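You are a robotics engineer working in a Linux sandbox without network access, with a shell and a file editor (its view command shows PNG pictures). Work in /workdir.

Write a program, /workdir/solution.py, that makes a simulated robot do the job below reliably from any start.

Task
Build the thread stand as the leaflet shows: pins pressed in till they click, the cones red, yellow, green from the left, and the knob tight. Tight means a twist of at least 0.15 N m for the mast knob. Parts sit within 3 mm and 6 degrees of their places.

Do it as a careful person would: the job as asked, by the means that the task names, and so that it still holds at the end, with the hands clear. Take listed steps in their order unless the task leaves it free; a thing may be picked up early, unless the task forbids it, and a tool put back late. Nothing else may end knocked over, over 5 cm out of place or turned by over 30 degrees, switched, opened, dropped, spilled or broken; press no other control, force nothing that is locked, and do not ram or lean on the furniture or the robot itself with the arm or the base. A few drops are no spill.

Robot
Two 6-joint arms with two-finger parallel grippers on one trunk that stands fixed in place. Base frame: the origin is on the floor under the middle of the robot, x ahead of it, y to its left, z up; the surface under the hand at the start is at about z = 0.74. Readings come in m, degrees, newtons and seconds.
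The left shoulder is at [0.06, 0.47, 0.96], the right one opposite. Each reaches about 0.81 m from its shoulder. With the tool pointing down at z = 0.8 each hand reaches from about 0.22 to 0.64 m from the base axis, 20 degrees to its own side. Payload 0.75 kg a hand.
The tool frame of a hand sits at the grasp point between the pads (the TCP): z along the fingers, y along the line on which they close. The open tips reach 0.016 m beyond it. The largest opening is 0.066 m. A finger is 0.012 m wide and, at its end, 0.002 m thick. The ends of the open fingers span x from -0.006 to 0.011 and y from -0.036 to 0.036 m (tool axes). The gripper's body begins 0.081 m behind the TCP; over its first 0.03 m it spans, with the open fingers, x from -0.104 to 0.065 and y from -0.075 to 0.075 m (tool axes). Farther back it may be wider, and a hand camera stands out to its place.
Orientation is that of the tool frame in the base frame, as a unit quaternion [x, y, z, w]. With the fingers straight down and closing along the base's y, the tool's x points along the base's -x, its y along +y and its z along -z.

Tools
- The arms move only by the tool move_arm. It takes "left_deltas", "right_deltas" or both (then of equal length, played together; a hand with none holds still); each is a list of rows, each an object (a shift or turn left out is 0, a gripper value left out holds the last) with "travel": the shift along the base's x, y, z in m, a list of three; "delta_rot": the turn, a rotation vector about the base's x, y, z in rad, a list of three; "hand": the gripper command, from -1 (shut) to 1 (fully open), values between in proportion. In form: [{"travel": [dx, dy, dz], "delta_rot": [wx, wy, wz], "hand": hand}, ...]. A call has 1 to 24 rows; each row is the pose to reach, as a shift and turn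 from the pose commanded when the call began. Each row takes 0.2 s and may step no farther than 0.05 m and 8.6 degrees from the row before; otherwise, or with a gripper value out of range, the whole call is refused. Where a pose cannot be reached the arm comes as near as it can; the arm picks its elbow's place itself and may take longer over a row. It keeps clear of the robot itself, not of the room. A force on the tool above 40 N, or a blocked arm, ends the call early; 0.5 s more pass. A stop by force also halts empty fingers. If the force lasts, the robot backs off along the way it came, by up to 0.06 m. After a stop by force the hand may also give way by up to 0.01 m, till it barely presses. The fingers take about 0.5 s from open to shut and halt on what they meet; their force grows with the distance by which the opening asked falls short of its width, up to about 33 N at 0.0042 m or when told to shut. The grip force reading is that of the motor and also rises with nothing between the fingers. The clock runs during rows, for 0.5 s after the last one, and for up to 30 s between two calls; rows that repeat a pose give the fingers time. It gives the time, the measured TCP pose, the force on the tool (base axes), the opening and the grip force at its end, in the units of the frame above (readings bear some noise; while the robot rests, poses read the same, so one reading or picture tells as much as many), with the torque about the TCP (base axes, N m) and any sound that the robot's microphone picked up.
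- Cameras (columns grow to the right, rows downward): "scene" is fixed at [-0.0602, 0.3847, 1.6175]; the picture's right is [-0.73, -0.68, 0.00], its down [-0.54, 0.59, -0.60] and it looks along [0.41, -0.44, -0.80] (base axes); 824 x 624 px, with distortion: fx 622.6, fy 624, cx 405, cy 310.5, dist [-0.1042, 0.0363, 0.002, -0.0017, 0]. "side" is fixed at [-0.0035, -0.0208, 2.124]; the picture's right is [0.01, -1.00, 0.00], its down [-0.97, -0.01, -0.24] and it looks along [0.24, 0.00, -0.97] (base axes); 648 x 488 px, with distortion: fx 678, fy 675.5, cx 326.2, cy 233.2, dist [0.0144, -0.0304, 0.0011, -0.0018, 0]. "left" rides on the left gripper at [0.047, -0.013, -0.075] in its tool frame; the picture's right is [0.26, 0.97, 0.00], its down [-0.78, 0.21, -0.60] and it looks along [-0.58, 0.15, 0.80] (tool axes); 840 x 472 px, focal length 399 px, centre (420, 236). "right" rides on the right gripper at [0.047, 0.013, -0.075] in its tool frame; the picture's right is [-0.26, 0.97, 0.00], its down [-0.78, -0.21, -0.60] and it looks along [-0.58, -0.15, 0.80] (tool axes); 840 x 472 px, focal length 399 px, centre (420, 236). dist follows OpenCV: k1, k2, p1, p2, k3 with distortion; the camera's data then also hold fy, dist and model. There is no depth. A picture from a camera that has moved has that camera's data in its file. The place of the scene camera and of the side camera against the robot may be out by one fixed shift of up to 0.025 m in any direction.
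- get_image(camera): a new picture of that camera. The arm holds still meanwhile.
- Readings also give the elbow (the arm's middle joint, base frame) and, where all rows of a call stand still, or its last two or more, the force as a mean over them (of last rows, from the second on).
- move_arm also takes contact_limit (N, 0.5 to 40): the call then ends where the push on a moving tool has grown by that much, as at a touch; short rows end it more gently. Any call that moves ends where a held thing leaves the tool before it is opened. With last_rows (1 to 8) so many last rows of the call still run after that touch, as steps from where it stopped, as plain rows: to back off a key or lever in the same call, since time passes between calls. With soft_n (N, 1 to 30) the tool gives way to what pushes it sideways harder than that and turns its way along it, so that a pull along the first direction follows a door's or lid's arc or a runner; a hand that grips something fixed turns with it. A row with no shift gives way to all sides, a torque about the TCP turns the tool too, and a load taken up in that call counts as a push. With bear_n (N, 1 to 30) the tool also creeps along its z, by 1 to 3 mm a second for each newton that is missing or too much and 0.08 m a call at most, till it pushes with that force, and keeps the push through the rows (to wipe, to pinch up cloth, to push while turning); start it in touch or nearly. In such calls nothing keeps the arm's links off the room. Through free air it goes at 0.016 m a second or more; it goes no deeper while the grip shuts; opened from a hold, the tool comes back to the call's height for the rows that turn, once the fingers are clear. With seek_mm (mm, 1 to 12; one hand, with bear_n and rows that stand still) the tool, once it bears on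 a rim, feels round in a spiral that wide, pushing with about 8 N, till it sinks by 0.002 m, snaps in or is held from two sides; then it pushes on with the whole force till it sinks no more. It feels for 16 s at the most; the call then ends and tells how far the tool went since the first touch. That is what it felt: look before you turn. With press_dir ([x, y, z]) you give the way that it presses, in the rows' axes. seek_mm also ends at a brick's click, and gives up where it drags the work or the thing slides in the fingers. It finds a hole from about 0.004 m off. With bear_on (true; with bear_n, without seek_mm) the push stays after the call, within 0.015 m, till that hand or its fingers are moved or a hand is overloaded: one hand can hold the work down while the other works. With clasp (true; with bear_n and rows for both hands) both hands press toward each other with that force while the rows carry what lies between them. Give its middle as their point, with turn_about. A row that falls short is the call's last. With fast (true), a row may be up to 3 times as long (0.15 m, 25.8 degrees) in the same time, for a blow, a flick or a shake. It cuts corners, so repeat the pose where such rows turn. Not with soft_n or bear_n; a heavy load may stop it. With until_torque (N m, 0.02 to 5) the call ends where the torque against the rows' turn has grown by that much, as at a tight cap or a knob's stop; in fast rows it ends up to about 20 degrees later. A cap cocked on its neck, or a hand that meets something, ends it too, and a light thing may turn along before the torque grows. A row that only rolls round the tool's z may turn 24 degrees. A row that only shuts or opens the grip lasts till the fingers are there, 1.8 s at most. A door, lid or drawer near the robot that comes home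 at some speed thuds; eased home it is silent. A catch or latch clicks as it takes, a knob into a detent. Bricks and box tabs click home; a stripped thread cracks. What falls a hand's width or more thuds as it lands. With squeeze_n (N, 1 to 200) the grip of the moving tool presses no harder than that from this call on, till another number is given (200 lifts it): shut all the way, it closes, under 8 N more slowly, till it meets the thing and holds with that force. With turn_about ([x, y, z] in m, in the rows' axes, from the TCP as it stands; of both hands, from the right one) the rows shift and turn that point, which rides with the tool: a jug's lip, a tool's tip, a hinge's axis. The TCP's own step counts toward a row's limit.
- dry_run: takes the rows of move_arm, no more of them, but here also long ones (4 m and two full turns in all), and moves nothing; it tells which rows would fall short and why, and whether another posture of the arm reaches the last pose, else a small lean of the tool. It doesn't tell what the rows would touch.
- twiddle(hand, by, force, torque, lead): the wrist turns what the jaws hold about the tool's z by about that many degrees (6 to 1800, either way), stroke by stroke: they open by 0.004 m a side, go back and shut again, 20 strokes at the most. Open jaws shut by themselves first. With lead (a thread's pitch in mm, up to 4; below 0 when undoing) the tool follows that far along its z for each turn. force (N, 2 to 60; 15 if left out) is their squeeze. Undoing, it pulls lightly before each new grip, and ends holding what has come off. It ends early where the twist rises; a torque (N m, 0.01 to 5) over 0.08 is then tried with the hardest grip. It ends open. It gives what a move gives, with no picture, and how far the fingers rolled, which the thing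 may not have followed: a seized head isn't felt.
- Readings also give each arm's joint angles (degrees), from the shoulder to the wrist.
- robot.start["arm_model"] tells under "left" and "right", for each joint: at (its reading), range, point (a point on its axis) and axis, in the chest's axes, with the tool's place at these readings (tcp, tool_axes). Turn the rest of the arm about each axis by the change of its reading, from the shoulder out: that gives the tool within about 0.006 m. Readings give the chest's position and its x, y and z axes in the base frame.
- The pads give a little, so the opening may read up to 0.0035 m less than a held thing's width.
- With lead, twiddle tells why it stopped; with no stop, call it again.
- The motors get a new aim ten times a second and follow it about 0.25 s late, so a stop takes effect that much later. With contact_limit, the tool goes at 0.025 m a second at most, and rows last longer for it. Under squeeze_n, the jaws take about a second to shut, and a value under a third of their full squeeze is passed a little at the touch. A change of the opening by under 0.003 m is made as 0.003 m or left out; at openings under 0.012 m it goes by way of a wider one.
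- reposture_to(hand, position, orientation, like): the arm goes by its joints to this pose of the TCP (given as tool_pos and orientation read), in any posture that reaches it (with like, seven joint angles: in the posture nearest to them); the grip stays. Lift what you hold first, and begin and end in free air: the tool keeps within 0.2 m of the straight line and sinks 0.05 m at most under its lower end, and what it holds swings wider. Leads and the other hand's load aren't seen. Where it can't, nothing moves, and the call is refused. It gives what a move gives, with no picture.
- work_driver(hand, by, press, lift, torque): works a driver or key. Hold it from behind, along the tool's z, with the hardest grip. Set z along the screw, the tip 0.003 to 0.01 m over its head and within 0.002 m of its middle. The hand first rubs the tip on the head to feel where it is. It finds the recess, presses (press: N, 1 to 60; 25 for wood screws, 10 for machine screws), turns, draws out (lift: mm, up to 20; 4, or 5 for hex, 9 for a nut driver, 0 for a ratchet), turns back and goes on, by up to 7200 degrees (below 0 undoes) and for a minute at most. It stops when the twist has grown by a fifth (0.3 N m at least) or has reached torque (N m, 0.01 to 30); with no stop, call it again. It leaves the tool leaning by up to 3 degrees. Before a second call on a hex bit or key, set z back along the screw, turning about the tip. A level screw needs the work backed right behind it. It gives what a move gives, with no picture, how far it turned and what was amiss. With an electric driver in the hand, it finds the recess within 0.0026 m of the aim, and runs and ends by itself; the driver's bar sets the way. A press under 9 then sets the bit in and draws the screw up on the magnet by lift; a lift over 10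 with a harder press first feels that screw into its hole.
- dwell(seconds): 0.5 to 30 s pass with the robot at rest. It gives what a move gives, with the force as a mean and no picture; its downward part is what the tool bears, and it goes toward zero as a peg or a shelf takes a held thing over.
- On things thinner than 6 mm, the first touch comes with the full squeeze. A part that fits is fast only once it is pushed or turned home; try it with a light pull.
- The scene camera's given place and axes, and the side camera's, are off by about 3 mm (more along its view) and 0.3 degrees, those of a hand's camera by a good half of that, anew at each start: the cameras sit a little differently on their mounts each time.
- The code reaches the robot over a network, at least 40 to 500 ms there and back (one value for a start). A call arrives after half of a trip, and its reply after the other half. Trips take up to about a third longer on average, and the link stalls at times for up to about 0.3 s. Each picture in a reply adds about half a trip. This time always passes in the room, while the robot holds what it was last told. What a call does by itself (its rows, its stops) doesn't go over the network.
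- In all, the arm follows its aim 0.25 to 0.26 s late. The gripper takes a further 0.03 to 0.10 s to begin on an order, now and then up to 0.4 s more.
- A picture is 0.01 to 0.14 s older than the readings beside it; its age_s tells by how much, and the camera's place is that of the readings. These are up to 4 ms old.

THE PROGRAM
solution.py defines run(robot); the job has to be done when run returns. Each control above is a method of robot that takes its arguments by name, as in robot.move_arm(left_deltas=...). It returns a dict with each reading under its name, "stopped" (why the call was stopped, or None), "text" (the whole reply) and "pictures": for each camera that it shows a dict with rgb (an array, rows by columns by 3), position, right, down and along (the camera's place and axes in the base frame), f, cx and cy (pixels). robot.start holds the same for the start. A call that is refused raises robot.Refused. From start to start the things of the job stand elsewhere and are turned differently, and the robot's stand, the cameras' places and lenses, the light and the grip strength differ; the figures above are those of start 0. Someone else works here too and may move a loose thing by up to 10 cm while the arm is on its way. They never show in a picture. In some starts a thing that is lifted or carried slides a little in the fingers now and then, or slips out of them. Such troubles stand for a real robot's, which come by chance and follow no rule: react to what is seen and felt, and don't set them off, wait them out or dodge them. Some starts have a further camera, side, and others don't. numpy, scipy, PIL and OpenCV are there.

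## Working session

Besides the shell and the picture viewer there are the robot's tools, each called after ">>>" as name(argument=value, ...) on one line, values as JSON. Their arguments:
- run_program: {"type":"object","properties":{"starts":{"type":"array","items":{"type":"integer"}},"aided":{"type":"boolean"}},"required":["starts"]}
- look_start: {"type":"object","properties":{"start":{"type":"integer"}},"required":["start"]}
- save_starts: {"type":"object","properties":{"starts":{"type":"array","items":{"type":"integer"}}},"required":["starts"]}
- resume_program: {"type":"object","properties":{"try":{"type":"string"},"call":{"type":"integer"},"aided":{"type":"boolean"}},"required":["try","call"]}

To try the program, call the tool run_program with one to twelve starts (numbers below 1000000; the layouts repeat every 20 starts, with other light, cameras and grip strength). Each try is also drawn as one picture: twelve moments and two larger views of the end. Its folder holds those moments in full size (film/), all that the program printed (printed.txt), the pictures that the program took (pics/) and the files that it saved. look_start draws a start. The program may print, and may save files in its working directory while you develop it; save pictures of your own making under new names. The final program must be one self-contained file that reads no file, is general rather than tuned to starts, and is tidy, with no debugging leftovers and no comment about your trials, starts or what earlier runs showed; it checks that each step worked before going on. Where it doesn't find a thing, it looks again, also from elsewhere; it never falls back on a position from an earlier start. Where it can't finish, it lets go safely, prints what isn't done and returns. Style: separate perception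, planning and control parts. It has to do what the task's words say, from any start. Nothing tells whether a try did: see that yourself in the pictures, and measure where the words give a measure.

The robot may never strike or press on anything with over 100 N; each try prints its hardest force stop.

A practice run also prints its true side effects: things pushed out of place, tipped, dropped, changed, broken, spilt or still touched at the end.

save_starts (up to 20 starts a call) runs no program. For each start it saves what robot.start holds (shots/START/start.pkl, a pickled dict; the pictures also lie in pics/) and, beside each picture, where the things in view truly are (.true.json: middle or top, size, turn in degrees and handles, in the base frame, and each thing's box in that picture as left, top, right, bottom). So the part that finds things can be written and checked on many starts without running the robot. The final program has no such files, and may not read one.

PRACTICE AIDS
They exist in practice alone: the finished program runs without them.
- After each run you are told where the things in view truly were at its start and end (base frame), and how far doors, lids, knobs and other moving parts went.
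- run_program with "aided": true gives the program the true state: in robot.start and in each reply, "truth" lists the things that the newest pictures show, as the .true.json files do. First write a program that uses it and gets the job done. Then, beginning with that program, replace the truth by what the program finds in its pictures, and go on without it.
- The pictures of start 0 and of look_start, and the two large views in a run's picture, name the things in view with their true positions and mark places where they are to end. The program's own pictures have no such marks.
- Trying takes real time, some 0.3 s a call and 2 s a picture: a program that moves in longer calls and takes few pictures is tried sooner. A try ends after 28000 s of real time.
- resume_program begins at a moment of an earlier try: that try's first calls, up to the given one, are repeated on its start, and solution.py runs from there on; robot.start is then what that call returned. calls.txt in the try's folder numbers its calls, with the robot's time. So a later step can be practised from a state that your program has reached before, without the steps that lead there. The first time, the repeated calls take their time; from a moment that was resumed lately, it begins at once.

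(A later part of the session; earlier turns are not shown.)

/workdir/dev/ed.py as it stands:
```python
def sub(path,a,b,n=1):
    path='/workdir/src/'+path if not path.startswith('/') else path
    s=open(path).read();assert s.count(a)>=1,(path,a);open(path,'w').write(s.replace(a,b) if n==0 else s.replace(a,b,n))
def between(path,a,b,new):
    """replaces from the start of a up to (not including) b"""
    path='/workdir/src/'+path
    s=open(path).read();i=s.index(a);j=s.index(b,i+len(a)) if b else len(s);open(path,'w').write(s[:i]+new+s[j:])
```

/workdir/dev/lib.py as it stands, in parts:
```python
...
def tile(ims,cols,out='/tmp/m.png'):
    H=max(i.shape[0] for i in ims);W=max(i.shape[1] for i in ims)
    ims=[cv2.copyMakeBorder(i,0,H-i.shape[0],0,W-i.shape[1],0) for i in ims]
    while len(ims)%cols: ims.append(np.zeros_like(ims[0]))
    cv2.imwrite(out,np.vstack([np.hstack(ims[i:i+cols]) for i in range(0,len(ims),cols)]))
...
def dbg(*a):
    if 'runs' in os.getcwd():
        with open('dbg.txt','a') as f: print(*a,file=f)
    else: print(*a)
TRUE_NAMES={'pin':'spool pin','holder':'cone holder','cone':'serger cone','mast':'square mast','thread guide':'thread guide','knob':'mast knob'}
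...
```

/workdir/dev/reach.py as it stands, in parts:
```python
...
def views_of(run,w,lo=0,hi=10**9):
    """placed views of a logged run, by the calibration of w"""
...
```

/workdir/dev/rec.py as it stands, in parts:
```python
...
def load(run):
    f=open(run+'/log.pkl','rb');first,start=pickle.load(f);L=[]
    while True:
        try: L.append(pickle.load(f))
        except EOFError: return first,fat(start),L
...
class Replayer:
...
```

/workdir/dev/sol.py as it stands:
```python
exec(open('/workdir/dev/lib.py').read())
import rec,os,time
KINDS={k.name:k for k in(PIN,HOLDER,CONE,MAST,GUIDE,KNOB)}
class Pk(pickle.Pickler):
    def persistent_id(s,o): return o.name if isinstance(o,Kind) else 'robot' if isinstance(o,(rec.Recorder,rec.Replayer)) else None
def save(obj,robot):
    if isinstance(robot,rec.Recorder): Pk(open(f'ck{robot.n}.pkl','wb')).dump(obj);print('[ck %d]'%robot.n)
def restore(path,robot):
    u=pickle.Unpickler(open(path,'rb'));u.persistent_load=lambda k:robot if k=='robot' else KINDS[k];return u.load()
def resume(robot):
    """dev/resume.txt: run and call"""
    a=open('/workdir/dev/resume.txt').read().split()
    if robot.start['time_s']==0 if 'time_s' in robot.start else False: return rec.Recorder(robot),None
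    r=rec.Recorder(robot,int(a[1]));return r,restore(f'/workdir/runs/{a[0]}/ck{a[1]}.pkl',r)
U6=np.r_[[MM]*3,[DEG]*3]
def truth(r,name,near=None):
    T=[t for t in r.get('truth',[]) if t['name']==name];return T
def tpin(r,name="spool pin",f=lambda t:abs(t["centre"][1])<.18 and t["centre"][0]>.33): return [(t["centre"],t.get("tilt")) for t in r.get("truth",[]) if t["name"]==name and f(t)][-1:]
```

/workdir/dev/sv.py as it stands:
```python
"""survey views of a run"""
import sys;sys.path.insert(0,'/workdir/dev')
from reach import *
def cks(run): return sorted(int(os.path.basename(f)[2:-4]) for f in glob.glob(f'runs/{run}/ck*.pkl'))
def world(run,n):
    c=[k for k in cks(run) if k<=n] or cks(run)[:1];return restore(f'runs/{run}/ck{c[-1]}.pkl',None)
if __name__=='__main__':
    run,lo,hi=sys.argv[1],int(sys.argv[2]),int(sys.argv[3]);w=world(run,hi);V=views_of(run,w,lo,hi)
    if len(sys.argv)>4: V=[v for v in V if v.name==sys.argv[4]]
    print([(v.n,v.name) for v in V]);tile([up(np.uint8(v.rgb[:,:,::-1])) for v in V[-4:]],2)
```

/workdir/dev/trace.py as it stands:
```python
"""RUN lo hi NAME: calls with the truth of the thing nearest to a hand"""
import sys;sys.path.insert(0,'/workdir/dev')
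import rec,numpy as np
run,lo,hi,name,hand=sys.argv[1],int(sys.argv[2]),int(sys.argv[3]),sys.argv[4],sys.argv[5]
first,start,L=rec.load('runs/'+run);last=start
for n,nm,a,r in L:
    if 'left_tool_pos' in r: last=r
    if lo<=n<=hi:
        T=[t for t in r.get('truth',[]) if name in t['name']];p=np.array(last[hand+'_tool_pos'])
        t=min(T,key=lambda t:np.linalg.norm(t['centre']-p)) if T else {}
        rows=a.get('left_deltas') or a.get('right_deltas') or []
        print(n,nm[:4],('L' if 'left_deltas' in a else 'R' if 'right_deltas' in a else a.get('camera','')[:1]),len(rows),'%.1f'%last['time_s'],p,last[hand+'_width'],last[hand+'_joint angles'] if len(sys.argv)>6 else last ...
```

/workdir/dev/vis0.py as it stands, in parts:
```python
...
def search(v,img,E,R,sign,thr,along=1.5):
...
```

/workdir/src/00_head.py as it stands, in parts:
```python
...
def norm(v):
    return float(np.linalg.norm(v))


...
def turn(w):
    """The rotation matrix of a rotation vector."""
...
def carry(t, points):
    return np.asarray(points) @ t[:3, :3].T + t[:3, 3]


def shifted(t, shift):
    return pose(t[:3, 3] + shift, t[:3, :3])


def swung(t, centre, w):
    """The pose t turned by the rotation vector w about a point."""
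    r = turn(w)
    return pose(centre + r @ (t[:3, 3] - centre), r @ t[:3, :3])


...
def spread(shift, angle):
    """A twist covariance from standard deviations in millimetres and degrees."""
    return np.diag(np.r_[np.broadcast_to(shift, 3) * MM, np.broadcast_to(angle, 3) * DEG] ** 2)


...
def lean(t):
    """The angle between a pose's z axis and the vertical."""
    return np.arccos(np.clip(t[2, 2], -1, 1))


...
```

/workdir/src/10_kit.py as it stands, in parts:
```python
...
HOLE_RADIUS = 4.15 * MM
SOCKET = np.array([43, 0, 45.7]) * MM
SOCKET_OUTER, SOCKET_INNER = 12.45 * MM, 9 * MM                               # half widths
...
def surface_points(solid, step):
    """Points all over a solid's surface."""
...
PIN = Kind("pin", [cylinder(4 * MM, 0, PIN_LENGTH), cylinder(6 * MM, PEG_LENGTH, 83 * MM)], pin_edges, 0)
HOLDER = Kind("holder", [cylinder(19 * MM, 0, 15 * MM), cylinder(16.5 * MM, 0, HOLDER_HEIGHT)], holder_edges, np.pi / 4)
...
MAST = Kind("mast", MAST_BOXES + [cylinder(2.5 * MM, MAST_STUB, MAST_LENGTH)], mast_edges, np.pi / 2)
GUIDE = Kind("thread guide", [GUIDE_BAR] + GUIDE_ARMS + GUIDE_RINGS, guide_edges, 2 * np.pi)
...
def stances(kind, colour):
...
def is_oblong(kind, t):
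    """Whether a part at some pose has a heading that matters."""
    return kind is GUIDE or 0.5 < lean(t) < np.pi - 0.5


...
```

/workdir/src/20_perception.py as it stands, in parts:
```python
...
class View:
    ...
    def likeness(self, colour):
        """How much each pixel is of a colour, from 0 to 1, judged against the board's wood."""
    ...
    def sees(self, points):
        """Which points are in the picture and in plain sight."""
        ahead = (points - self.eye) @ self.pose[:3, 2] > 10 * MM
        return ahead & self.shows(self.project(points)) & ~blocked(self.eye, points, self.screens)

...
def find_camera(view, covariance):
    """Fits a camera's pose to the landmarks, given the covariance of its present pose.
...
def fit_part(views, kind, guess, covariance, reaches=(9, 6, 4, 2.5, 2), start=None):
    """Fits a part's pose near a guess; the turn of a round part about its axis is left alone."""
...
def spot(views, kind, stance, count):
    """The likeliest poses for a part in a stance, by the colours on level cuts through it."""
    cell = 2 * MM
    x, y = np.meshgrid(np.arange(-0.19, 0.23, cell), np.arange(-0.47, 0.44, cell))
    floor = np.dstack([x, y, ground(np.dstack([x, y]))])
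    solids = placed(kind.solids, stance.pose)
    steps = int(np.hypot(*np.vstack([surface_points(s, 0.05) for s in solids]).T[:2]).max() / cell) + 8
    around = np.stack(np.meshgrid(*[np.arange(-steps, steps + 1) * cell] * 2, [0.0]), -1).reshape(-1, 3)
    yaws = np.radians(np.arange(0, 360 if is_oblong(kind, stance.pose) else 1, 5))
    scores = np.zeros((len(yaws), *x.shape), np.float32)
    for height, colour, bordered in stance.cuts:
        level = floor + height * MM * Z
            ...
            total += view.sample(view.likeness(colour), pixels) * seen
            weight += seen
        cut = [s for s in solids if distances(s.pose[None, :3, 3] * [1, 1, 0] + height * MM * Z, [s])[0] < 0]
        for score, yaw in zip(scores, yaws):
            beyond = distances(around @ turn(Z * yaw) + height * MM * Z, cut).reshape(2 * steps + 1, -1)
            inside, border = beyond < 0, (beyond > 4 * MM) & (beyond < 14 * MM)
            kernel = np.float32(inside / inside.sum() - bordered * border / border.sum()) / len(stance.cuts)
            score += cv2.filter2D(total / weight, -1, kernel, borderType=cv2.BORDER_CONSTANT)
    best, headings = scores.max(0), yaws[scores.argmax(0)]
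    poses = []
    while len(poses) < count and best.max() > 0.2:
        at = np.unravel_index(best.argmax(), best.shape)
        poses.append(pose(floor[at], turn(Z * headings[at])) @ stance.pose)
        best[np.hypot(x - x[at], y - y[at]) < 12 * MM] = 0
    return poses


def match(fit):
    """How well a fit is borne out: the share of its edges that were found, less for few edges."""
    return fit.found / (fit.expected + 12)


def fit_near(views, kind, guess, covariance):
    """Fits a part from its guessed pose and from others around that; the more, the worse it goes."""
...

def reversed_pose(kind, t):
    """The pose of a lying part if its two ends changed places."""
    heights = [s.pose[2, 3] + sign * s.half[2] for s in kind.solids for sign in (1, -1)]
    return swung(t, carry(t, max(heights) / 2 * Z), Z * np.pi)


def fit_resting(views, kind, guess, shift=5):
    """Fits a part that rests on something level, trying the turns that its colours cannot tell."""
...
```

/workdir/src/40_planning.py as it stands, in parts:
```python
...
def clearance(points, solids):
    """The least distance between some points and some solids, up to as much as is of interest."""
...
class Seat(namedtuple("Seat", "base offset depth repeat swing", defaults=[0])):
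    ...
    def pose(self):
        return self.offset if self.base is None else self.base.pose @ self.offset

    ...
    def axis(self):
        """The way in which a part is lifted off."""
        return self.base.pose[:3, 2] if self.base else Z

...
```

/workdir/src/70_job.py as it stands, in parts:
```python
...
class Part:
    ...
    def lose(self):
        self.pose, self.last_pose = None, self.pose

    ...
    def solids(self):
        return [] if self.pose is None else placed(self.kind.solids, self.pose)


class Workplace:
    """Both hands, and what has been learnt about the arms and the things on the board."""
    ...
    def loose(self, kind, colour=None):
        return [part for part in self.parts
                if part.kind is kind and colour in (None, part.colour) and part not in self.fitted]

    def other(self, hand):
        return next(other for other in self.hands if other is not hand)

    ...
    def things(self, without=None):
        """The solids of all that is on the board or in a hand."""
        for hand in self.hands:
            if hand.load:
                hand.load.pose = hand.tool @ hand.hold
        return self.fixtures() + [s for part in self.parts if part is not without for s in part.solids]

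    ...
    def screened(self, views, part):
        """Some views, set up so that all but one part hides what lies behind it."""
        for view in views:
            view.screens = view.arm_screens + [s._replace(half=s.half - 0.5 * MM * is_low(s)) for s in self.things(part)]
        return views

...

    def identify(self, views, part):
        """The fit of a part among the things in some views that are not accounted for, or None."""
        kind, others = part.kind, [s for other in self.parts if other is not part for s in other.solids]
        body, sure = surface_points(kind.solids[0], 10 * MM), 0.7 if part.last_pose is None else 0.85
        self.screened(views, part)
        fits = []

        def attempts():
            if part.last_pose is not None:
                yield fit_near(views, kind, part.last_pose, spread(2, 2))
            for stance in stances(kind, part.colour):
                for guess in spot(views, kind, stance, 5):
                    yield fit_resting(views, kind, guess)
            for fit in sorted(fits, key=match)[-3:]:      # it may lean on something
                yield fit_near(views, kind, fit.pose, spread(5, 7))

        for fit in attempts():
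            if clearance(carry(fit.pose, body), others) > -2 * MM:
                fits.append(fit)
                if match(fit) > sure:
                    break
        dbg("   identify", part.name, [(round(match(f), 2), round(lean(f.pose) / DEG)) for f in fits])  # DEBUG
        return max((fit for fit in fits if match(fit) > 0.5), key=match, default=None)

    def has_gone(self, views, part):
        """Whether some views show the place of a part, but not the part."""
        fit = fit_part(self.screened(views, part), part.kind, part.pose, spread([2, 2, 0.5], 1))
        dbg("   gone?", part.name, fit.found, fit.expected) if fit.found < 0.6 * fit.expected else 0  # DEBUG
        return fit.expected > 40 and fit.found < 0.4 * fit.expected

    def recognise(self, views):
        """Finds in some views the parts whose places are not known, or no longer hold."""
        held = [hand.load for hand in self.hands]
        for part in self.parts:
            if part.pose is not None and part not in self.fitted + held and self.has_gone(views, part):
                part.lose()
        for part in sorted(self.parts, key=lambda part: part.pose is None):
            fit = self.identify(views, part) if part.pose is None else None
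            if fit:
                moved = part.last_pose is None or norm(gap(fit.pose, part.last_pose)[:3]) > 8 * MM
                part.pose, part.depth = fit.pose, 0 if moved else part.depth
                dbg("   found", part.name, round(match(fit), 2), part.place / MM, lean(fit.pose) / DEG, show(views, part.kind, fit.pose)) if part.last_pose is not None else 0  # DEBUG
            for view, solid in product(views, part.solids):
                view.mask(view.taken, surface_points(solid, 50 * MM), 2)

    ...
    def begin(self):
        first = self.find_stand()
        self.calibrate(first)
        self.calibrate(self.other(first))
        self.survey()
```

View /tmp/m.png

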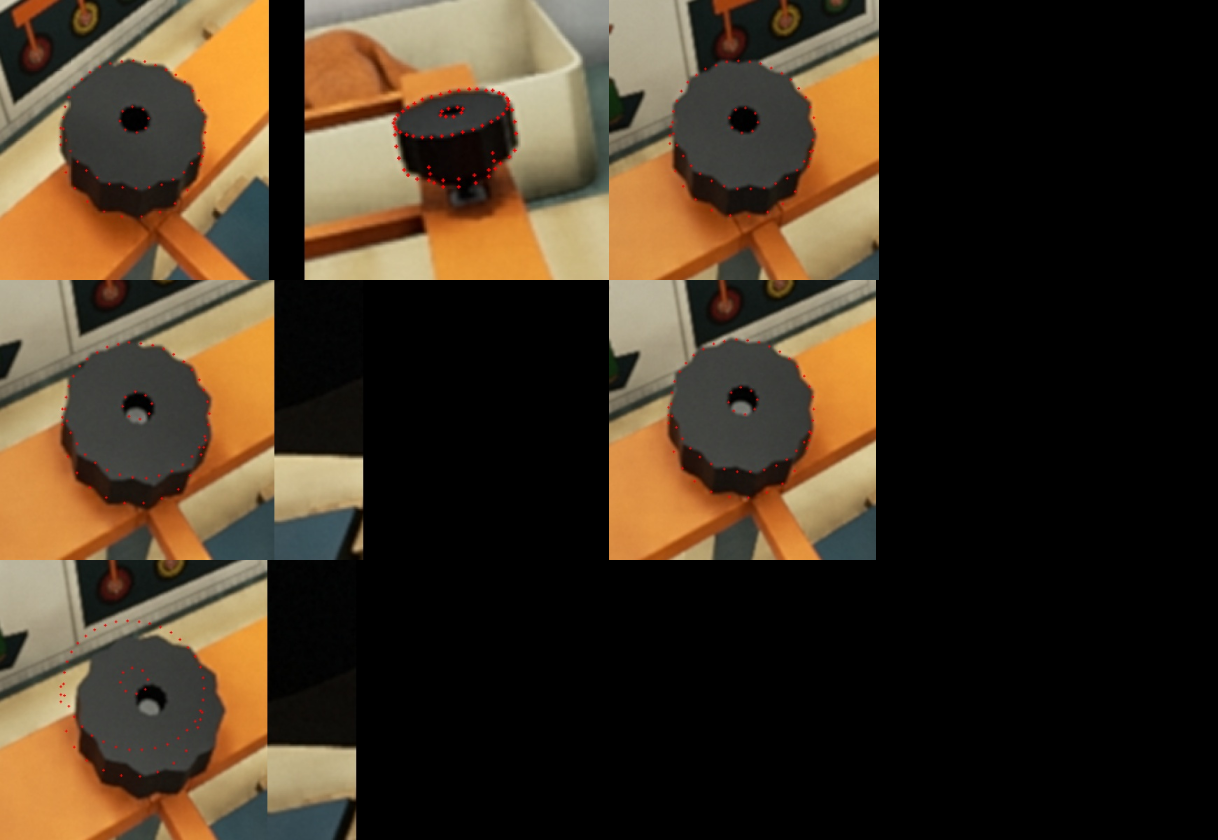

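```bash
cd /workdir; python3 dev/trace.py 036_start9 976 992 knob left | cut -c1-150; grep -h -A1 "  width" runs/03[456]*/dbg.txt | grep sight | python3 -c "
import sys,re,numpy as np
for l in sys.stdin:
    v=np.array(re.search(r'\[(.*?)\]',l).group(1).split(),float)
    if np.abs(v[:3]).max()>1.8 or np.abs(v[3:]).max()>2.5: print(l.strip()[:90])
"; grep -h -A1 "  width" runs/03[456]*/dbg.txt | grep -c sight; grep -l "left the tool" runs/*/printed.txt runs/*/calls.txt; ls runs | wc -l
cat >> dev/lib.py <<'E'
def dump_survey(w,views):
    import sol,copy
    d=os.environ.get('SURVEY_DIR') or ('.' if 'runs' in os.getcwd() else None)
    if d is None or not hasattr(w.link.robot,'n'): return
    V=[]
    for v in views:
        u=copy.copy(v);u.rgb=cv2.imencode('.png',np.uint8(v.rgb))[1];u.channels={};u.screens=[];V.append(u)
    r=w.link.reading;w.link.reading={k:x for k,x in r.items() if k!='pictures'}
    sol.Pk(open(f'{d}/rc{w.link.robot.n}.pkl','wb')).dump((w,V));w.link.reading=r
E
python3 - <<'E'
import sys;sys.path.insert(0,'/workdir/dev')
from ed import *
sub('70_job.py','''        held = [hand.load for hand in self.hands]
''','''        held = [hand.load for hand in self.hands]
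        dump_survey(self, views)  # DEBUG
''')
E
cat > dev/mksurv.py <<'E'
import sys;sys.path.insert(0,'/workdir/dev')
from sv import *
import sol
class Done(BaseException): pass
def truths(run,n):
    first,start,L=rec.load('runs/'+run);return [r.get('truth',[]) for c,_,_,r in L if n-26<=c<=n]
def stop(self,views): dump_survey(self,views);raise Done
sol.Workplace.recognise=stop;sol.dbg=lambda *a:0
for run in sys.argv[1:]:
    os.environ['SURVEY_DIR']='runs/'+run
    try: w=Workplace(rec.Replayer('runs/'+run));w.begin()
    except Done: print(run,'ok')
    except rec.End as e: print(run,e)
    for l in open(f'runs/{run}/dbg.txt'):
        if run>='036' and 'SETBACK' in l and ('drop' in l or 'not where' in l or 'closed to' in l):
            n=int(l.split()[1]);w=world(run,n);r=rec.Replayer('runs/'+run,n);print(l.strip())
E
(python3 dev/mksurv.py 034_start1 034_start2 034_start10 034_start11 035_start3 035_start4 035_start5 035_start6 & python3 dev/mksurv.py 035_start13 035_start14 036_start8 036_start9 036_start12 036_start15 036_start16 036_start17; wait) 2>&1 | tail -30
```

```text
976 move L 2 1631.2 [0.4657 0.0764 0.9849] 0.0287 [-11.8, 14.0, -0.3] [0.465, 0.08, 0.967] 0 115.0  
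977 move L 2 1632.5 [0.4654 0.0766 0.9812] 0.0447 [-7.3, 8.8, -2.8] [0.465, 0.08, 0.967] 0 115.0  
978 move L 13 1635.7 [0.4656 0.0771 0.9804] 0.0447 [13.6, -13.8, 2.3] [0.46, 0.08, 0.967] 1 114.0  
979 move L 9 1638.2 [0.4544 0.0894 1.043 ] 0.0447 [2.5, -1.7, -5.1] [0.46, 0.08, 0.967] 1 114.0  
980 move L 2 1639.4 [0.4542 0.089  1.0466] 0.0658 [6.5, -5.9, -1.4] [0.46, 0.08, 0.967] 1 114.0  
981 get_ l 0 1639.4 [0.4542 0.089  1.0466] 0.0658 [6.5, -5.9, -1.4] [0.46, 0.08, 0.967] 1 114.0  
982 get_ r 0 1639.4 [0.4542 0.089  1.0466] 0.0658 [6.5, -5.9, -1.4] [0.46, 0.08, 0.967] 1 114.0  
983 get_ l 0 1639.4 [0.4542 0.089  1.0466] 0.0658 [6.5, -5.9, -1.4] [0.46, 0.08, 0.967] 1 114.0  
984 get_ r 0 1639.4 [0.4542 0.089  1.0466] 0.0658 [6.5, -5.9, -1.4] [0.46, 0.08, 0.967] 1 114.0  
985 move L 2 1648.6 [0.4539 0.0891 1.0494] 0.0658 [6.2, -5.6, 0.0] [0.46, 0.08, 0.967] 1 114.0  
986 move L 2 1649.6 [0.4539 0.0891 1.0496] 0.0658 [5.9, -4.4, -0.2] [0.46, 0.08, 0.967] 1 114.0  
987 move R 2 1650.6 [0.4539 0.0891 1.0499] 0.0658 [5.3, -5.0, 0.0] [0.46, 0.08, 0.967] 1 114.0  
988 move R 2 1651.6 [0.454  0.0889 1.0501] 0.0658 [4.9, -5.4, -0.5] [0.46, 0.08, 0.967] 1 114.0  
989 move L 2 1653.1 [0.454  0.089  1.0504] 0.0658 [5.1, -5.2, 0.1] [0.46, 0.08, 0.967] 1 114.0  
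990 move L 2 1654.2 [0.4505 0.087  1.0436] 0.0658 [14.5, -14.1, 4.6] [0.46, 0.08, 0.967] 1 114.0  
991 get_ l 0 1654.2 [0.4505 0.087  1.0436] 0.0658 [14.5, -14.1, 4.6] [0.46, 0.08, 0.967] 1 114.0  
992 move L 2 1656.7 [0.4506 0.0871 1.0445] 0.0447 [9.3, -10.0, 2.9] [0.46, 0.08, 0.967] 1 114.0  
sight yellow cone 0.75 150 [-0.88 -0.02 -2.36  0.61  0.99 -0.03] [1, 1, 1] s036
sight yellow cone 0.7 151 [-0.49  0.43 -2.73  0.8   0.62 -0.03] [1, 1, 1] s040
sight holder 0.8 117 [ 0.22  0.35 -1.17  1.67 -0.13  3.08] [1, 1, 1] s022
sight yellow cone 0.69 155 [ 0.47  0.43 -3.9   0.11 -0.37 -0.  ] [1, 1, 1] s038
sight holder 0.83 132 [ 0.29 -0.34 -2.76  1.61 -1.13  0.02] [1, 1, 0] s014
sight holder 0.75 129 [ 1.59 -0.12 -2.95 -1.17 -1.35 -1.39] [1, 1, 1] s018
sight yellow cone 0.85 175 [-0.25  0.36 -2.03  0.16  0.27 -0.  ] [1, 1, 1] s034
sight mast 0.85 278 [ 0.17 -0.63  0.45  0.49 -0.47  2.7 ] [1, 1, 0] s042
sight pin 0.86 134 [-0.49 -0.71 -3.87 -0.5   0.52  0.01] [1, 1, 1] s002
sight holder 0.8 125 [ 0.22 -0.24 -2.81 -0.05  0.79  0.31] [1, 1, 1] s023
sight red cone 0.68 174 [-2.17 -0.12  0.68  0.07  1.09 -0.02] [1, 1, 1] s031
sight yellow cone 0.79 181 [ 0.48  0.58 -5.35  0.39 -0.02 -0.  ] [1, 1, 1] s035
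sight mast 0.88 239 [-0.32 -2.03  0.86 -0.66 -0.49  1.46] [1, 1, 0] s043
sight thread guide 0.68 401 [ 0.95  0.26 -0.28 -2.86 -1.26  0.09] [0, 0, 0] s046
sight holder 0.66 133 [ 0.55  1.83 -1.01  1.25 -0.11 -0.14] [1, 1, 1] s021
sight holder 0.79 124 [-0.22  0.54 -4.88  0.25 -0.97 -0.22] [1, 1, 1] s025
sight mast 0.77 253 [ 0.91  0.29  2.75  0.43 -0.34  1.68] [1, 1, 0] s041
159
runs/016_start0/printed.txt
runs/035_start13/printed.txt
runs/035_start14/printed.txt
52
035_start13 ok
035_start14 ok
036_start8 ok
SETBACK 190 the pin is not where it should be
036_start9 ok
SETBACK 1018 the knob is not where it should be
036_start12 ok
036_start15 ok
SETBACK 61 injected drop
SETBACK 321 injected drop
SETBACK 396 the fingers closed to 0 mm on the holder
036_start16 ok
SETBACK 210 injected drop
036_start17 ok
SETBACK 362 injected drop
SETBACK 671 injected drop
SETBACK 879 injected drop
034_start1 ok
034_start2 ok
034_start10 ok
034_start11 ok
035_start3 ok
035_start4 ok
035_start5 ok
035_start6 ok
```

```bash
cd /workdir; grep -B3 -A3 "left the tool" runs/016_start0/printed.txt | cut -c1-200 | head -20; cat > dev/mksurv2.py <<'E'
"""surveys after setbacks, by replaying the old code from checkpoints"""
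import sys;sys.path.insert(0,'/workdir/dev')
from sv import *
import sol
sol.dbg=lambda *a:0
def get(run,lo,hi,lost):
    w=world(run,lo);first,start,L=rec.load('runs/'+run);V=views_of(run,w,lo,hi)
    for v in V:
        v.arm_screens=[];v.screens=[s._replace(half=s.half+2*MM) for s in w.things()[len(FIXTURES):]]
        f=find_camera(v,spread(1,.2));v.is_placed=f.found>max(.7*f.expected,30)
        if v.is_placed and norm(gap(f.pose,v.pose)[:3])<3*MM: v.pose=f.pose
    T=[t for c in L if lo<=c[0]<=hi for t in c[3].get('truth',[])]
    b=np.r_[[t for t in start['truth'] if t['name']=='stand base'][0]['centre'][:2],.749]
    for p in w.parts:
        if p in w.fitted: continue
        c=carry(p.pose,{PIN:43.5}.get(0,0)*Z) if 0 else None
        mid={'pin':43.5,'holder':15,'cone':52.5,'mast':103,'knob':8}.get(p.kind.name)
        if mid and min(norm(np.array(t['centre'])-b-carry(p.pose,mid*MM*Z)) for t in T if t['name']==TRUE_NAMES[p.kind.name])>(2.5*MM if p.kind.name==lost else 1): print('lost',p.name);p.lose()
    class R: n=hi
    w.link.robot=rec.Replayer('runs/'+run,hi);os.environ['SURVEY_DIR']='runs/'+run;dump_survey(w,V);print(run,len(V),sum(v.is_placed for v in V))
get('036_start15',322,354,'holder');get('036_start16',211,241,'pin');get('036_start16',242,267,'pin');get('036_start17',363,395,'holder');get('036_start17',672,704,'cone');get('036_start17',880,912,'knob')
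E
python3 dev/mksurv2.py; ls runs/*/rc*
```

```text
open tip [-1.71 -1.55 29.19] F [-5.49, -6.36, 0.91] w 0.0264   [([0.352, -0.106, 0.802], 1, [0.759, 0.846])]
at tip [ 0.13 -0.19 78.12] F [-7.7, -7.7, -0.8] w 0.0264   [([0.352, -0.106, 0.802], 1, [0.759, 0.846])]
shut tip [ 0.49 -0.01 79.11] F [-5.89, -6.29, 1.55] w 0.0067   [([0.352, -0.105, 0.802], 1, [0.759, 0.846])]
0 tip [ 3.01  0.06 80.56] F [-4.97, -5.49, 6.52] w 0.0  stopped in row 3 (right hand): the held thing left the tool; the commanded pose is now the measured one [([0.353, -0.106, 0.802], 2, [0.758, 0.8
lost holder
036_start15 12 11
lost pin
036_start16 12 11
lost pin
036_start16 12 11
036_start17 12 11
lost green cone
036_start17 12 12
lost knob
036_start17 12 12
runs/034_start1/rc47.pkl
runs/034_start10/rc47.pkl
runs/034_start11/rc45.pkl
runs/034_start2/rc44.pkl
runs/035_start13/rc46.pkl
runs/035_start14/rc45.pkl
runs/035_start3/rc44.pkl
runs/035_start4/rc44.pkl
runs/035_start5/rc45.pkl
runs/035_start6/rc44.pkl
runs/036_start12/rc43.pkl
runs/036_start15/rc354.pkl
runs/036_start15/rc44.pkl
runs/036_start16/rc241.pkl
runs/036_start16/rc267.pkl
runs/036_start16/rc44.pkl
runs/036_start17/rc395.pkl
runs/036_start17/rc45.pkl
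runs/036_start17/rc704.pkl
runs/036_start17/rc912.pkl
runs/036_start8/rc44.pkl
runs/036_start9/rc44.pkl
```

```bash
cd /workdir; cat > dev/sv2.py <<'E'
import sys;sys.path.insert(0,'/workdir/dev')
from sv import *
import sol
MID={'pin':43.5,'holder':15,'cone':52.5,'mast':103,'knob':8,'thread guide':4.3}
def middle(kind,t): return carry(t,np.array([-29.5*(kind is GUIDE),0,MID[kind.name]])*MM)
def load_rc(path):
    w,V=restore(path,None)
    for v in V: v.rgb=np.float32(cv2.imdecode(v.rgb,1));v.channels={'colour':v.rgb}
    run,n=path.split('/')[1],int(path.split('rc')[-1][:-4]);tp=path[:-4].replace('/rc','/tr')+'.pkl'
    if not os.path.exists(tp):
        first,start,L=rec.load('runs/'+run);s0=rec.load('runs/'+run)[1]
        T=[t for c in L if n-26<=c[0]<=n for t in c[3].get('truth',[])];b=np.r_[[t for t in T if t['name']=='stand base'][0]['centre'][:2],.749]
        pickle.dump({(t['name'],tuple(np.array(t['centre'])-b),t.get('tilt')) for t in T},open(tp,'wb'))
    return w,V,pickle.load(open(tp,'rb'))
def err(kind,t,T):
    return min(((norm(np.array(c)-middle(kind,t))/MM,tl) for nm,c,tl in T if nm==TRUE_NAMES[kind.name]),default=(999,0))
def show_spot(path,kind,si):
    w,V,T=load_rc(path)
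    for p in w.parts:
        if p.kind is kind and p not in w.fitted: p.pose=None
    q=w.parts;w.parts=[p for p in q if p.kind is not kind];w.recognise(V);w.parts=q
    part=w.loose(kind)[0];w.screened(V,part)
    return [(round(err(kind,g,T)[0]),round(match(fit_resting(V,kind,g)),2)) for g in spot(V,kind,stances(kind,part.colour)[si],10)]
if __name__=='__main__':
    sol.dbg=lambda *a:0;sol.dump_survey=lambda *a:0
    for p in sys.argv[1:]:
        print(p,show_spot(p,PIN,1 if 'start16/rc2' in p else 0))
E
python3 dev/sv2.py runs/036_start{8,12,15,16}/rc4* runs/036_start16/rc2*
```

```text
runs/036_start8/rc44.pkl [(1, 0.88), (1, 0.82), (63, 0.51), (383, 0.4), (499, 0.27), (229, 0.0), (78, 0.26), (1, 0.86), (63, 0.49), (69, 0.43)]
runs/036_start12/rc43.pkl [(1, 0.89), (393, 0.34), (65, 0.37), (381, 0.32), (502, 0.37), (352, 0.18), (369, 0.23), (79, 0.35), (330, 0.2), (491, 0.44)]
runs/036_start15/rc44.pkl [(1, 0.78), (1, 0.88), (230, 0.0), (61, 0.36), (352, 0.33), (2, 0.8), (312, 0.13), (71, 0.41), (159, 0.0), (306, 0.07)]
runs/036_start16/rc44.pkl [(1, 0.85), (1, 0.83), (1, 0.88), (201, 0.0), (231, 0.0), (539, 0.0), (484, 0.0), (341, 0.0), (190, 0.0), (83, 0.12)]
runs/036_start16/rc241.pkl [(171, 0.0), (170, 0.0), (170, 0.0), (171, 0.0), (173, 0.0), (172, 0.0), (173, 0.0), (175, 0.0), (171, 0.0), (178, 0.0)]
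runs/036_start16/rc267.pkl [(168, 0.33), (354, 0.0), (145, 0.41), (331, 0.0), (151, 0.38), (138, 0.45), (344, 0.0), (161, 0.4), (320, 0.0), (133, 0.42)]
```

```bash
cd /workdir; cat > /tmp/v.py <<'E'
import sys;sys.path.insert(0,'/workdir/dev')
from sv2 import *
sol.dbg=lambda *a:0;sol.dump_survey=lambda *a:0
ims=[]
for p,idx in (('runs/036_start12/rc43.pkl',(4,7)),('runs/036_start16/rc241.pkl',(8,11))):
    w,V,T=load_rc(p);q=w.parts;w.parts=[p for p in q if p.kind is not PIN];w.recognise(V)
    for i in idx:
        v=V[i];l=v.likeness('grey');im=np.uint8(v.rgb[:,:,::-1]*.6);im[...,2]=np.maximum(im[...,2],l*255);im[v.taken>0,0]=255;im[v.hidden>0,1]=90;ims.append(up(im))
tile(ims,2)
E
python3 /tmp/v.py
```

```text
(no output)
```

View /tmp/m.png

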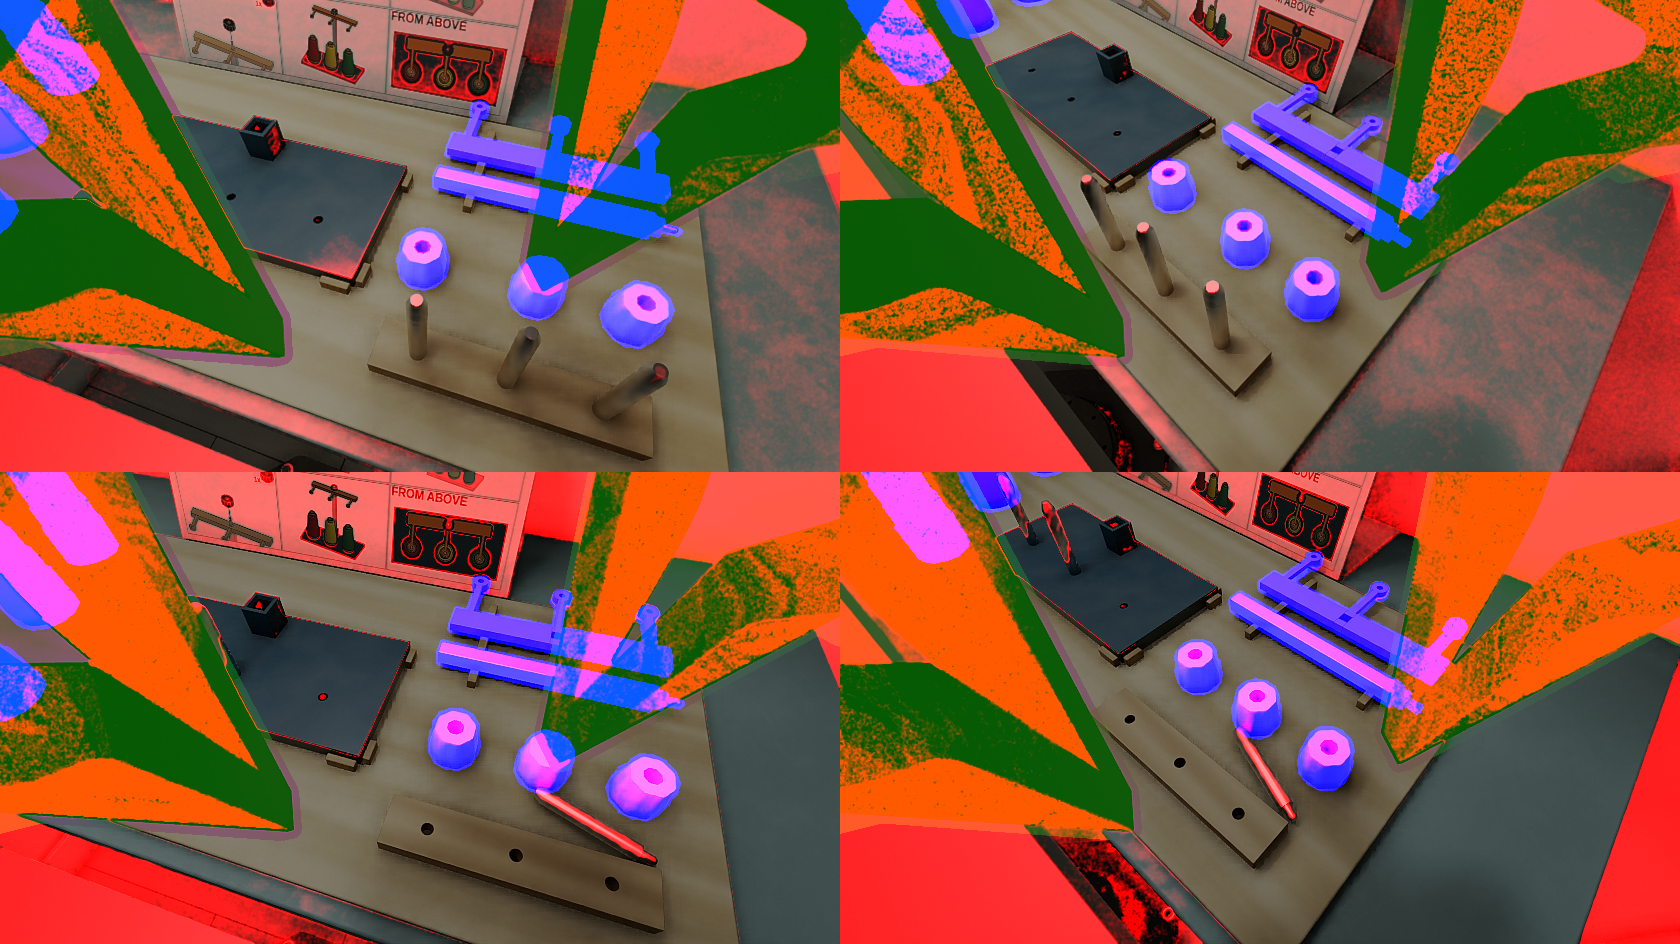

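```bash
cd /workdir; cat > /tmp/e4.py <<'E'
import sys;sys.path.insert(0,'/workdir/dev')
from ed import *
sub('10_kit.py','''SOCKET = np.array([43''','''RACK_HOLES = [np.array([-102, y, 3.3]) * MM for y in (-200, -260, -320)]      # their floors
SOCKET = np.array([43''')
P='20_perception.py'
sub(P,"np.arange(-0.19, 0.23, cell), np.arange(-0.47, 0.44, cell)","np.arange(-0.2, 0.26, cell), np.arange(-0.5, 0.46, cell)")
sub(P,'''    best, headings = scores.max(0), yaws[scores.argmax(0)]
''','''    beside = (x > -0.16) & (x < np.where(np.abs(y) < 0.23, 0.18, 0.23)) & (y > -0.47) & (y < 0.43)
    best, headings = scores.max(0) * np.where(floor[..., 2] < 0, 0.6 * beside, 1), yaws[scores.argmax(0)]
''')
between(P,'def reversed_pose(',None,'''def middle(kind, t):
    """The place of the middle of a part's axis."""
    return carry(t, max(solid.pose[2, 3] + solid.half[2] for solid in kind.solids) / 2 * Z)


def fit_resting(views, kind, guess, shift=5):
    """Fits a part that rests on something level, trying the turns that its colours cannot tell."""
    guesses = [guess]
    if kind is not GUIDE and is_oblong(kind, guess):
        guesses.append(swung(guess, middle(kind, guess), Z * np.pi))
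    elif kind is HOLDER:
        guesses = [guess @ pose(rotation=turn(Z * angle)) for angle in np.radians([0, 15, 30])]
    doubt = spread([shift, shift, 0.4], [0.3, 0.3, 6])
    return max((fit_part(views, kind, t, doubt) for t in guesses), key=match)


def fit_leaning(views, kind, guess):
    """Fits a part that may lie any way near a guess, since it can lean on something."""
    centre, random = middle(kind, guess), np.random.default_rng(0)
    views = sorted((view for view in views if view.sees(centre[None])[0]), key=lambda view: norm(view.eye - centre))
    swing = 12 * DEG if kind in (PIN, MAST, GUIDE) else 45 * DEG
    starts = [shifted(swung(guess, centre, swing * random.normal(size=3)), (3 * random.normal(size=3) + 4 * Z) * MM)
              for _ in range(40)]
    fits = [fit_part(views[:3], kind, t, spread(8, 15), (14, 9, 5, 3)) for t in starts]
    return max((fit_near(views, kind, fit.pose, spread(2, 6)) for fit in sorted(fits, key=match)[-3:]), key=match)
''')
J='70_job.py'
between(J,'    def identify(self','    def has_gone','''    def identify(self, views, part):
        """The fit of a part among the things in some views that are not accounted for, or None."""
        kind, others = part.kind, [s for other in self.parts if other is not part for s in other.solids]
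        body, sure = surface_points(kind.solids[0], 10 * MM), 0.72 if part.last_pose is None else 0.82
        self.screened(views, part)
        fits, guesses = [], []

        def attempts():
            if part.last_pose is not None:
                yield fit_near(views, kind, part.last_pose, spread(2, 2))
            for hole in RACK_HOLES if kind is PIN else []:
                yield fit_resting(views, kind, pose(hole), 2)
            for stance in stances(kind, part.colour):
                spotted = spot(views, kind, stance, 5)
                guesses.extend(spotted[:2])
                yield from (fit_resting(views, kind, guess) for guess in spotted)
            if part.last_pose is not None and max(map(match, fits), default=0) < 0.75:
                yield from (fit_leaning(views, kind, guess) for guess in guesses)

        for fit in attempts():
            if clearance(carry(fit.pose, body), others) > -2 * MM:
                fits.append(fit)
                if match(fit) > sure:
                    break
        dbg("   identify", part.name, [(round(match(f), 2), round(lean(f.pose) / DEG)) for f in fits]) if len(fits) > 1 else 0  # DEBUG
        return max((fit for fit in fits if match(fit) > 0.64), key=match, default=None)

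''')
E
python3 /tmp/e4.py; cat > dev/sv3.py <<'E'
import sys;sys.path.insert(0,'/workdir/dev')
from sv2 import *
sol.dump_survey=lambda *a:0
if '-v' not in sys.argv: sol.dbg=lambda *a:0
for p in [a for a in sys.argv[1:] if a!='-v']:
    w,V,T=load_rc(p);lost=[q for q in w.parts if q.pose is None];t0=time.time();M={}
    f0=w.identify
    def idf(v,q):
        f=f0(v,q);M[q]=f and match(f);return f
    w.identify=idf;w.recognise(V)
    print(p[5:],'%.0fs'%(time.time()-t0),' '.join(q.name[:3]+(':--' if q.pose is None else ':%.2f/%.1f'%(M[q],err(q.kind,q.pose,T)[0])+(' t%.0f/%s'%(lean(q.pose)/DEG,err(q.kind,q.pose,T)[1]) if q.last_pose is not None else '')) for q in M))
E
(python3 dev/sv3.py runs/03[45]*/rc*.pkl > /tmp/a.txt & python3 dev/sv3.py -v runs/036*/rc*.pkl > /tmp/b.txt; wait); cat /tmp/a.txt; cut -c1-330 /tmp/b.txt
```

```text
034_start1/rc47.pkl 9s red:0.93/1.1 yel:0.93/1.0 gre:0.91/1.1 thr:0.88/0.8 mas:0.83/1.2 hol:0.88/0.5 hol:0.87/0.4 hol:0.89/0.2 kno:0.78/0.5 pin:0.84/0.9 pin:0.87/1.0 pin:0.84/1.0
034_start10/rc47.pkl 9s red:0.88/1.0 yel:0.95/1.3 gre:0.91/0.8 thr:0.92/1.1 mas:0.84/1.0 hol:0.89/0.6 hol:0.89/0.4 hol:0.83/0.5 kno:0.85/0.4 pin:0.79/1.0 pin:0.85/0.8 pin:0.83/0.8
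034_start11/rc45.pkl 10s red:0.95/1.2 yel:0.93/1.1 gre:0.92/1.0 thr:0.90/1.1 mas:0.84/0.8 hol:0.86/0.2 hol:0.83/0.2 hol:0.83/0.5 kno:0.75/0.5 pin:0.85/0.9 pin:0.83/1.1 pin:0.77/0.9
034_start2/rc44.pkl 10s red:0.94/1.3 yel:0.94/1.3 gre:0.91/1.4 thr:0.90/1.1 mas:0.85/1.5 hol:0.88/0.4 hol:0.84/0.5 hol:0.83/0.6 kno:0.74/0.2 pin:0.88/0.4 pin:0.88/0.7 pin:0.77/0.8
035_start13/rc46.pkl 10s red:0.94/0.9 yel:0.94/1.8 gre:0.93/0.9 thr:0.89/1.2 mas:0.85/1.0 hol:0.86/0.1 hol:0.85/0.3 hol:0.81/0.3 kno:0.86/0.3 pin:0.80/0.8 pin:0.81/0.6 pin:0.85/0.7
035_start14/rc45.pkl 12s red:0.95/1.2 yel:0.90/1.4 gre:0.93/1.0 thr:0.88/1.1 mas:0.89/0.9 hol:0.87/0.4 hol:0.84/0.2 hol:0.86/0.2 kno:0.77/0.2 pin:0.88/0.5 pin:0.83/1.0 pin:0.81/0.9
035_start3/rc44.pkl 12s red:0.93/1.3 yel:0.94/1.1 gre:0.93/0.9 thr:0.90/0.7 mas:0.84/1.1 hol:0.88/0.5 hol:0.90/0.4 hol:0.81/0.5 kno:0.86/0.7 pin:0.89/0.9 pin:0.89/1.0 pin:0.85/1.0
035_start4/rc44.pkl 12s red:0.94/1.0 yel:0.93/1.2 gre:0.92/1.0 thr:0.90/1.0 mas:0.89/0.6 hol:0.78/0.5 hol:0.84/0.4 hol:0.80/0.4 kno:0.87/0.5 pin:0.78/0.6 pin:0.80/1.1 pin:0.74/0.9
035_start5/rc45.pkl 13s red:0.96/1.0 yel:0.92/1.0 gre:0.89/0.6 thr:0.91/0.7 mas:0.84/1.0 hol:0.83/0.2 hol:0.92/0.2 hol:0.85/0.4 kno:0.81/0.2 pin:0.85/0.6 pin:0.88/0.9 pin:0.85/0.9
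035_start6/rc44.pkl 13s red:0.94/1.1 yel:0.91/1.4 gre:0.94/0.8 thr:0.92/0.7 mas:0.86/1.1 hol:0.82/0.2 hol:0.92/0.5 hol:0.83/0.4 kno:0.85/0.7 pin:0.88/0.8 pin:0.87/0.6 pin:0.83/0.8
036_start12/rc43.pkl 9s red:0.90/0.9 yel:0.94/1.0 gre:0.90/0.8 thr:0.88/0.6 mas:0.83/0.9 hol:0.91/0.6 hol:0.88/0.8 hol:0.88/0.5 kno:0.84/0.6 pin:0.89/0.9 pin:0.89/1.0 pin:0.84/1.1
   identify holder [(0.33, 1), (0.26, 0), (0.29, 0), (0.22, 0), (0.23, 0), (0.32, 0), (0.43, 96), (0.27, 96), (0.4, 96), (0.32, 96), (0.23, 96), (0.46, 180), (0.27, 180), (0.39, 180), (0.29, 180), (0.36, 180), (0.81, 53), (0.81, 52), (0.81, 53), (0.82, 53), (0.57, 167), (0.57, 163)]
   found holder 0.82 [ -63.44 -276.27   15.5 ] 52.920051545768764 None
036_start15/rc354.pkl 73s hol:0.82/0.5 t53/55
036_start15/rc44.pkl 9s red:0.94/0.7 yel:0.96/0.9 gre:0.91/0.7 thr:0.88/1.1 mas:0.85/0.8 hol:0.83/0.3 hol:0.90/0.3 hol:0.84/0.5 kno:0.88/0.6 pin:0.88/0.6 pin:0.78/0.9 pin:0.80/0.8
   identify pin [(0.3, 5), (0.26, 0), (0.25, 0), (0.19, 0), (0.29, 0), (0.4, 0), (0.38, 0), (0.21, 0), (0.76, 90), (0.49, 90), (0.59, 90), (0.45, 90), (0.3, 0), (0.32, 0), (0.36, 0), (0.36, 0), (0.25, 0)]
   found pin 0.76 [ -77.58 -350.55    5.51] 90.35868441967675 None
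036_start16/rc241.pkl 19s pin:0.76/0.9 t90/90
   identify pin [(0.34, 2), (0.2, 0), (0.17, 0), (0.27, 0), (0.23, 0), (0.19, 0), (0.14, 0), (0.16, 0), (0.85, 90)]
   found pin 0.85 [ -78.11 -350.67    5.71] 90.35615782856625 None
036_start16/rc267.pkl 14s pin:0.85/1.1 t90/90
036_start16/rc44.pkl 9s red:0.94/1.0 yel:0.96/1.3 gre:0.92/0.5 thr:0.89/0.7 mas:0.83/1.1 hol:0.88/0.3 hol:0.89/0.3 hol:0.87/0.3 kno:0.89/0.5 pin:0.85/0.8 pin:0.88/0.9 pin:0.83/0.8
036_start17/rc395.pkl 2s 
036_start17/rc45.pkl 11s red:0.94/1.0 yel:0.94/1.3 gre:0.93/0.8 thr:0.88/0.9 mas:0.82/0.9 hol:0.85/0.8 hol:0.89/0.7 hol:0.83/0.5 kno:0.77/0.4 pin:0.81/0.9 pin:0.82/1.2 pin:0.79/1.0
   identify green cone [(0.38, 1), (0.32, 0), (0.27, 0), (0.27, 0), (0.3, 0), (0.26, 0), (0.69, 96), (0.87, 95)]
   found green cone 0.87 [-110.08  215.25   29.  ] 95.42499335300728 None
036_start17/rc704.pkl 14s gre:0.87/0.6 t95/96
   identify knob [(0.8, 1), (0.8, 0), (0.2, 0), (0.38, 0), (0.37, 180), (0.15, 180), (0.36, 90), (0.24, 90), (0.25, 90), (0.4, 90), (0.27, 90)]
   found knob 0.8 [-20.07 288.39  -0.49] 0.04469446230075802 None
036_start17/rc912.pkl 9s kno:0.80/0.6 t0/0
036_start8/rc44.pkl 9s red:0.92/1.1 yel:0.93/1.3 gre:0.95/1.2 thr:0.90/0.9 mas:0.80/1.2 hol:0.89/0.4 hol:0.84/0.5 hol:0.87/0.3 kno:0.85/0.5 pin:0.88/0.9 pin:0.86/1.2 pin:0.82/1.0
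036_start9/rc44.pkl 9s red:0.94/1.1 yel:0.95/1.1 gre:0.88/0.7 thr:0.91/0.9 mas:0.86/1.1 hol:0.87/0.4 hol:0.83/0.4 hol:0.79/0.3 kno:0.78/0.6 pin:0.85/0.8 pin:0.88/0.9 pin:0.83/0.8
```

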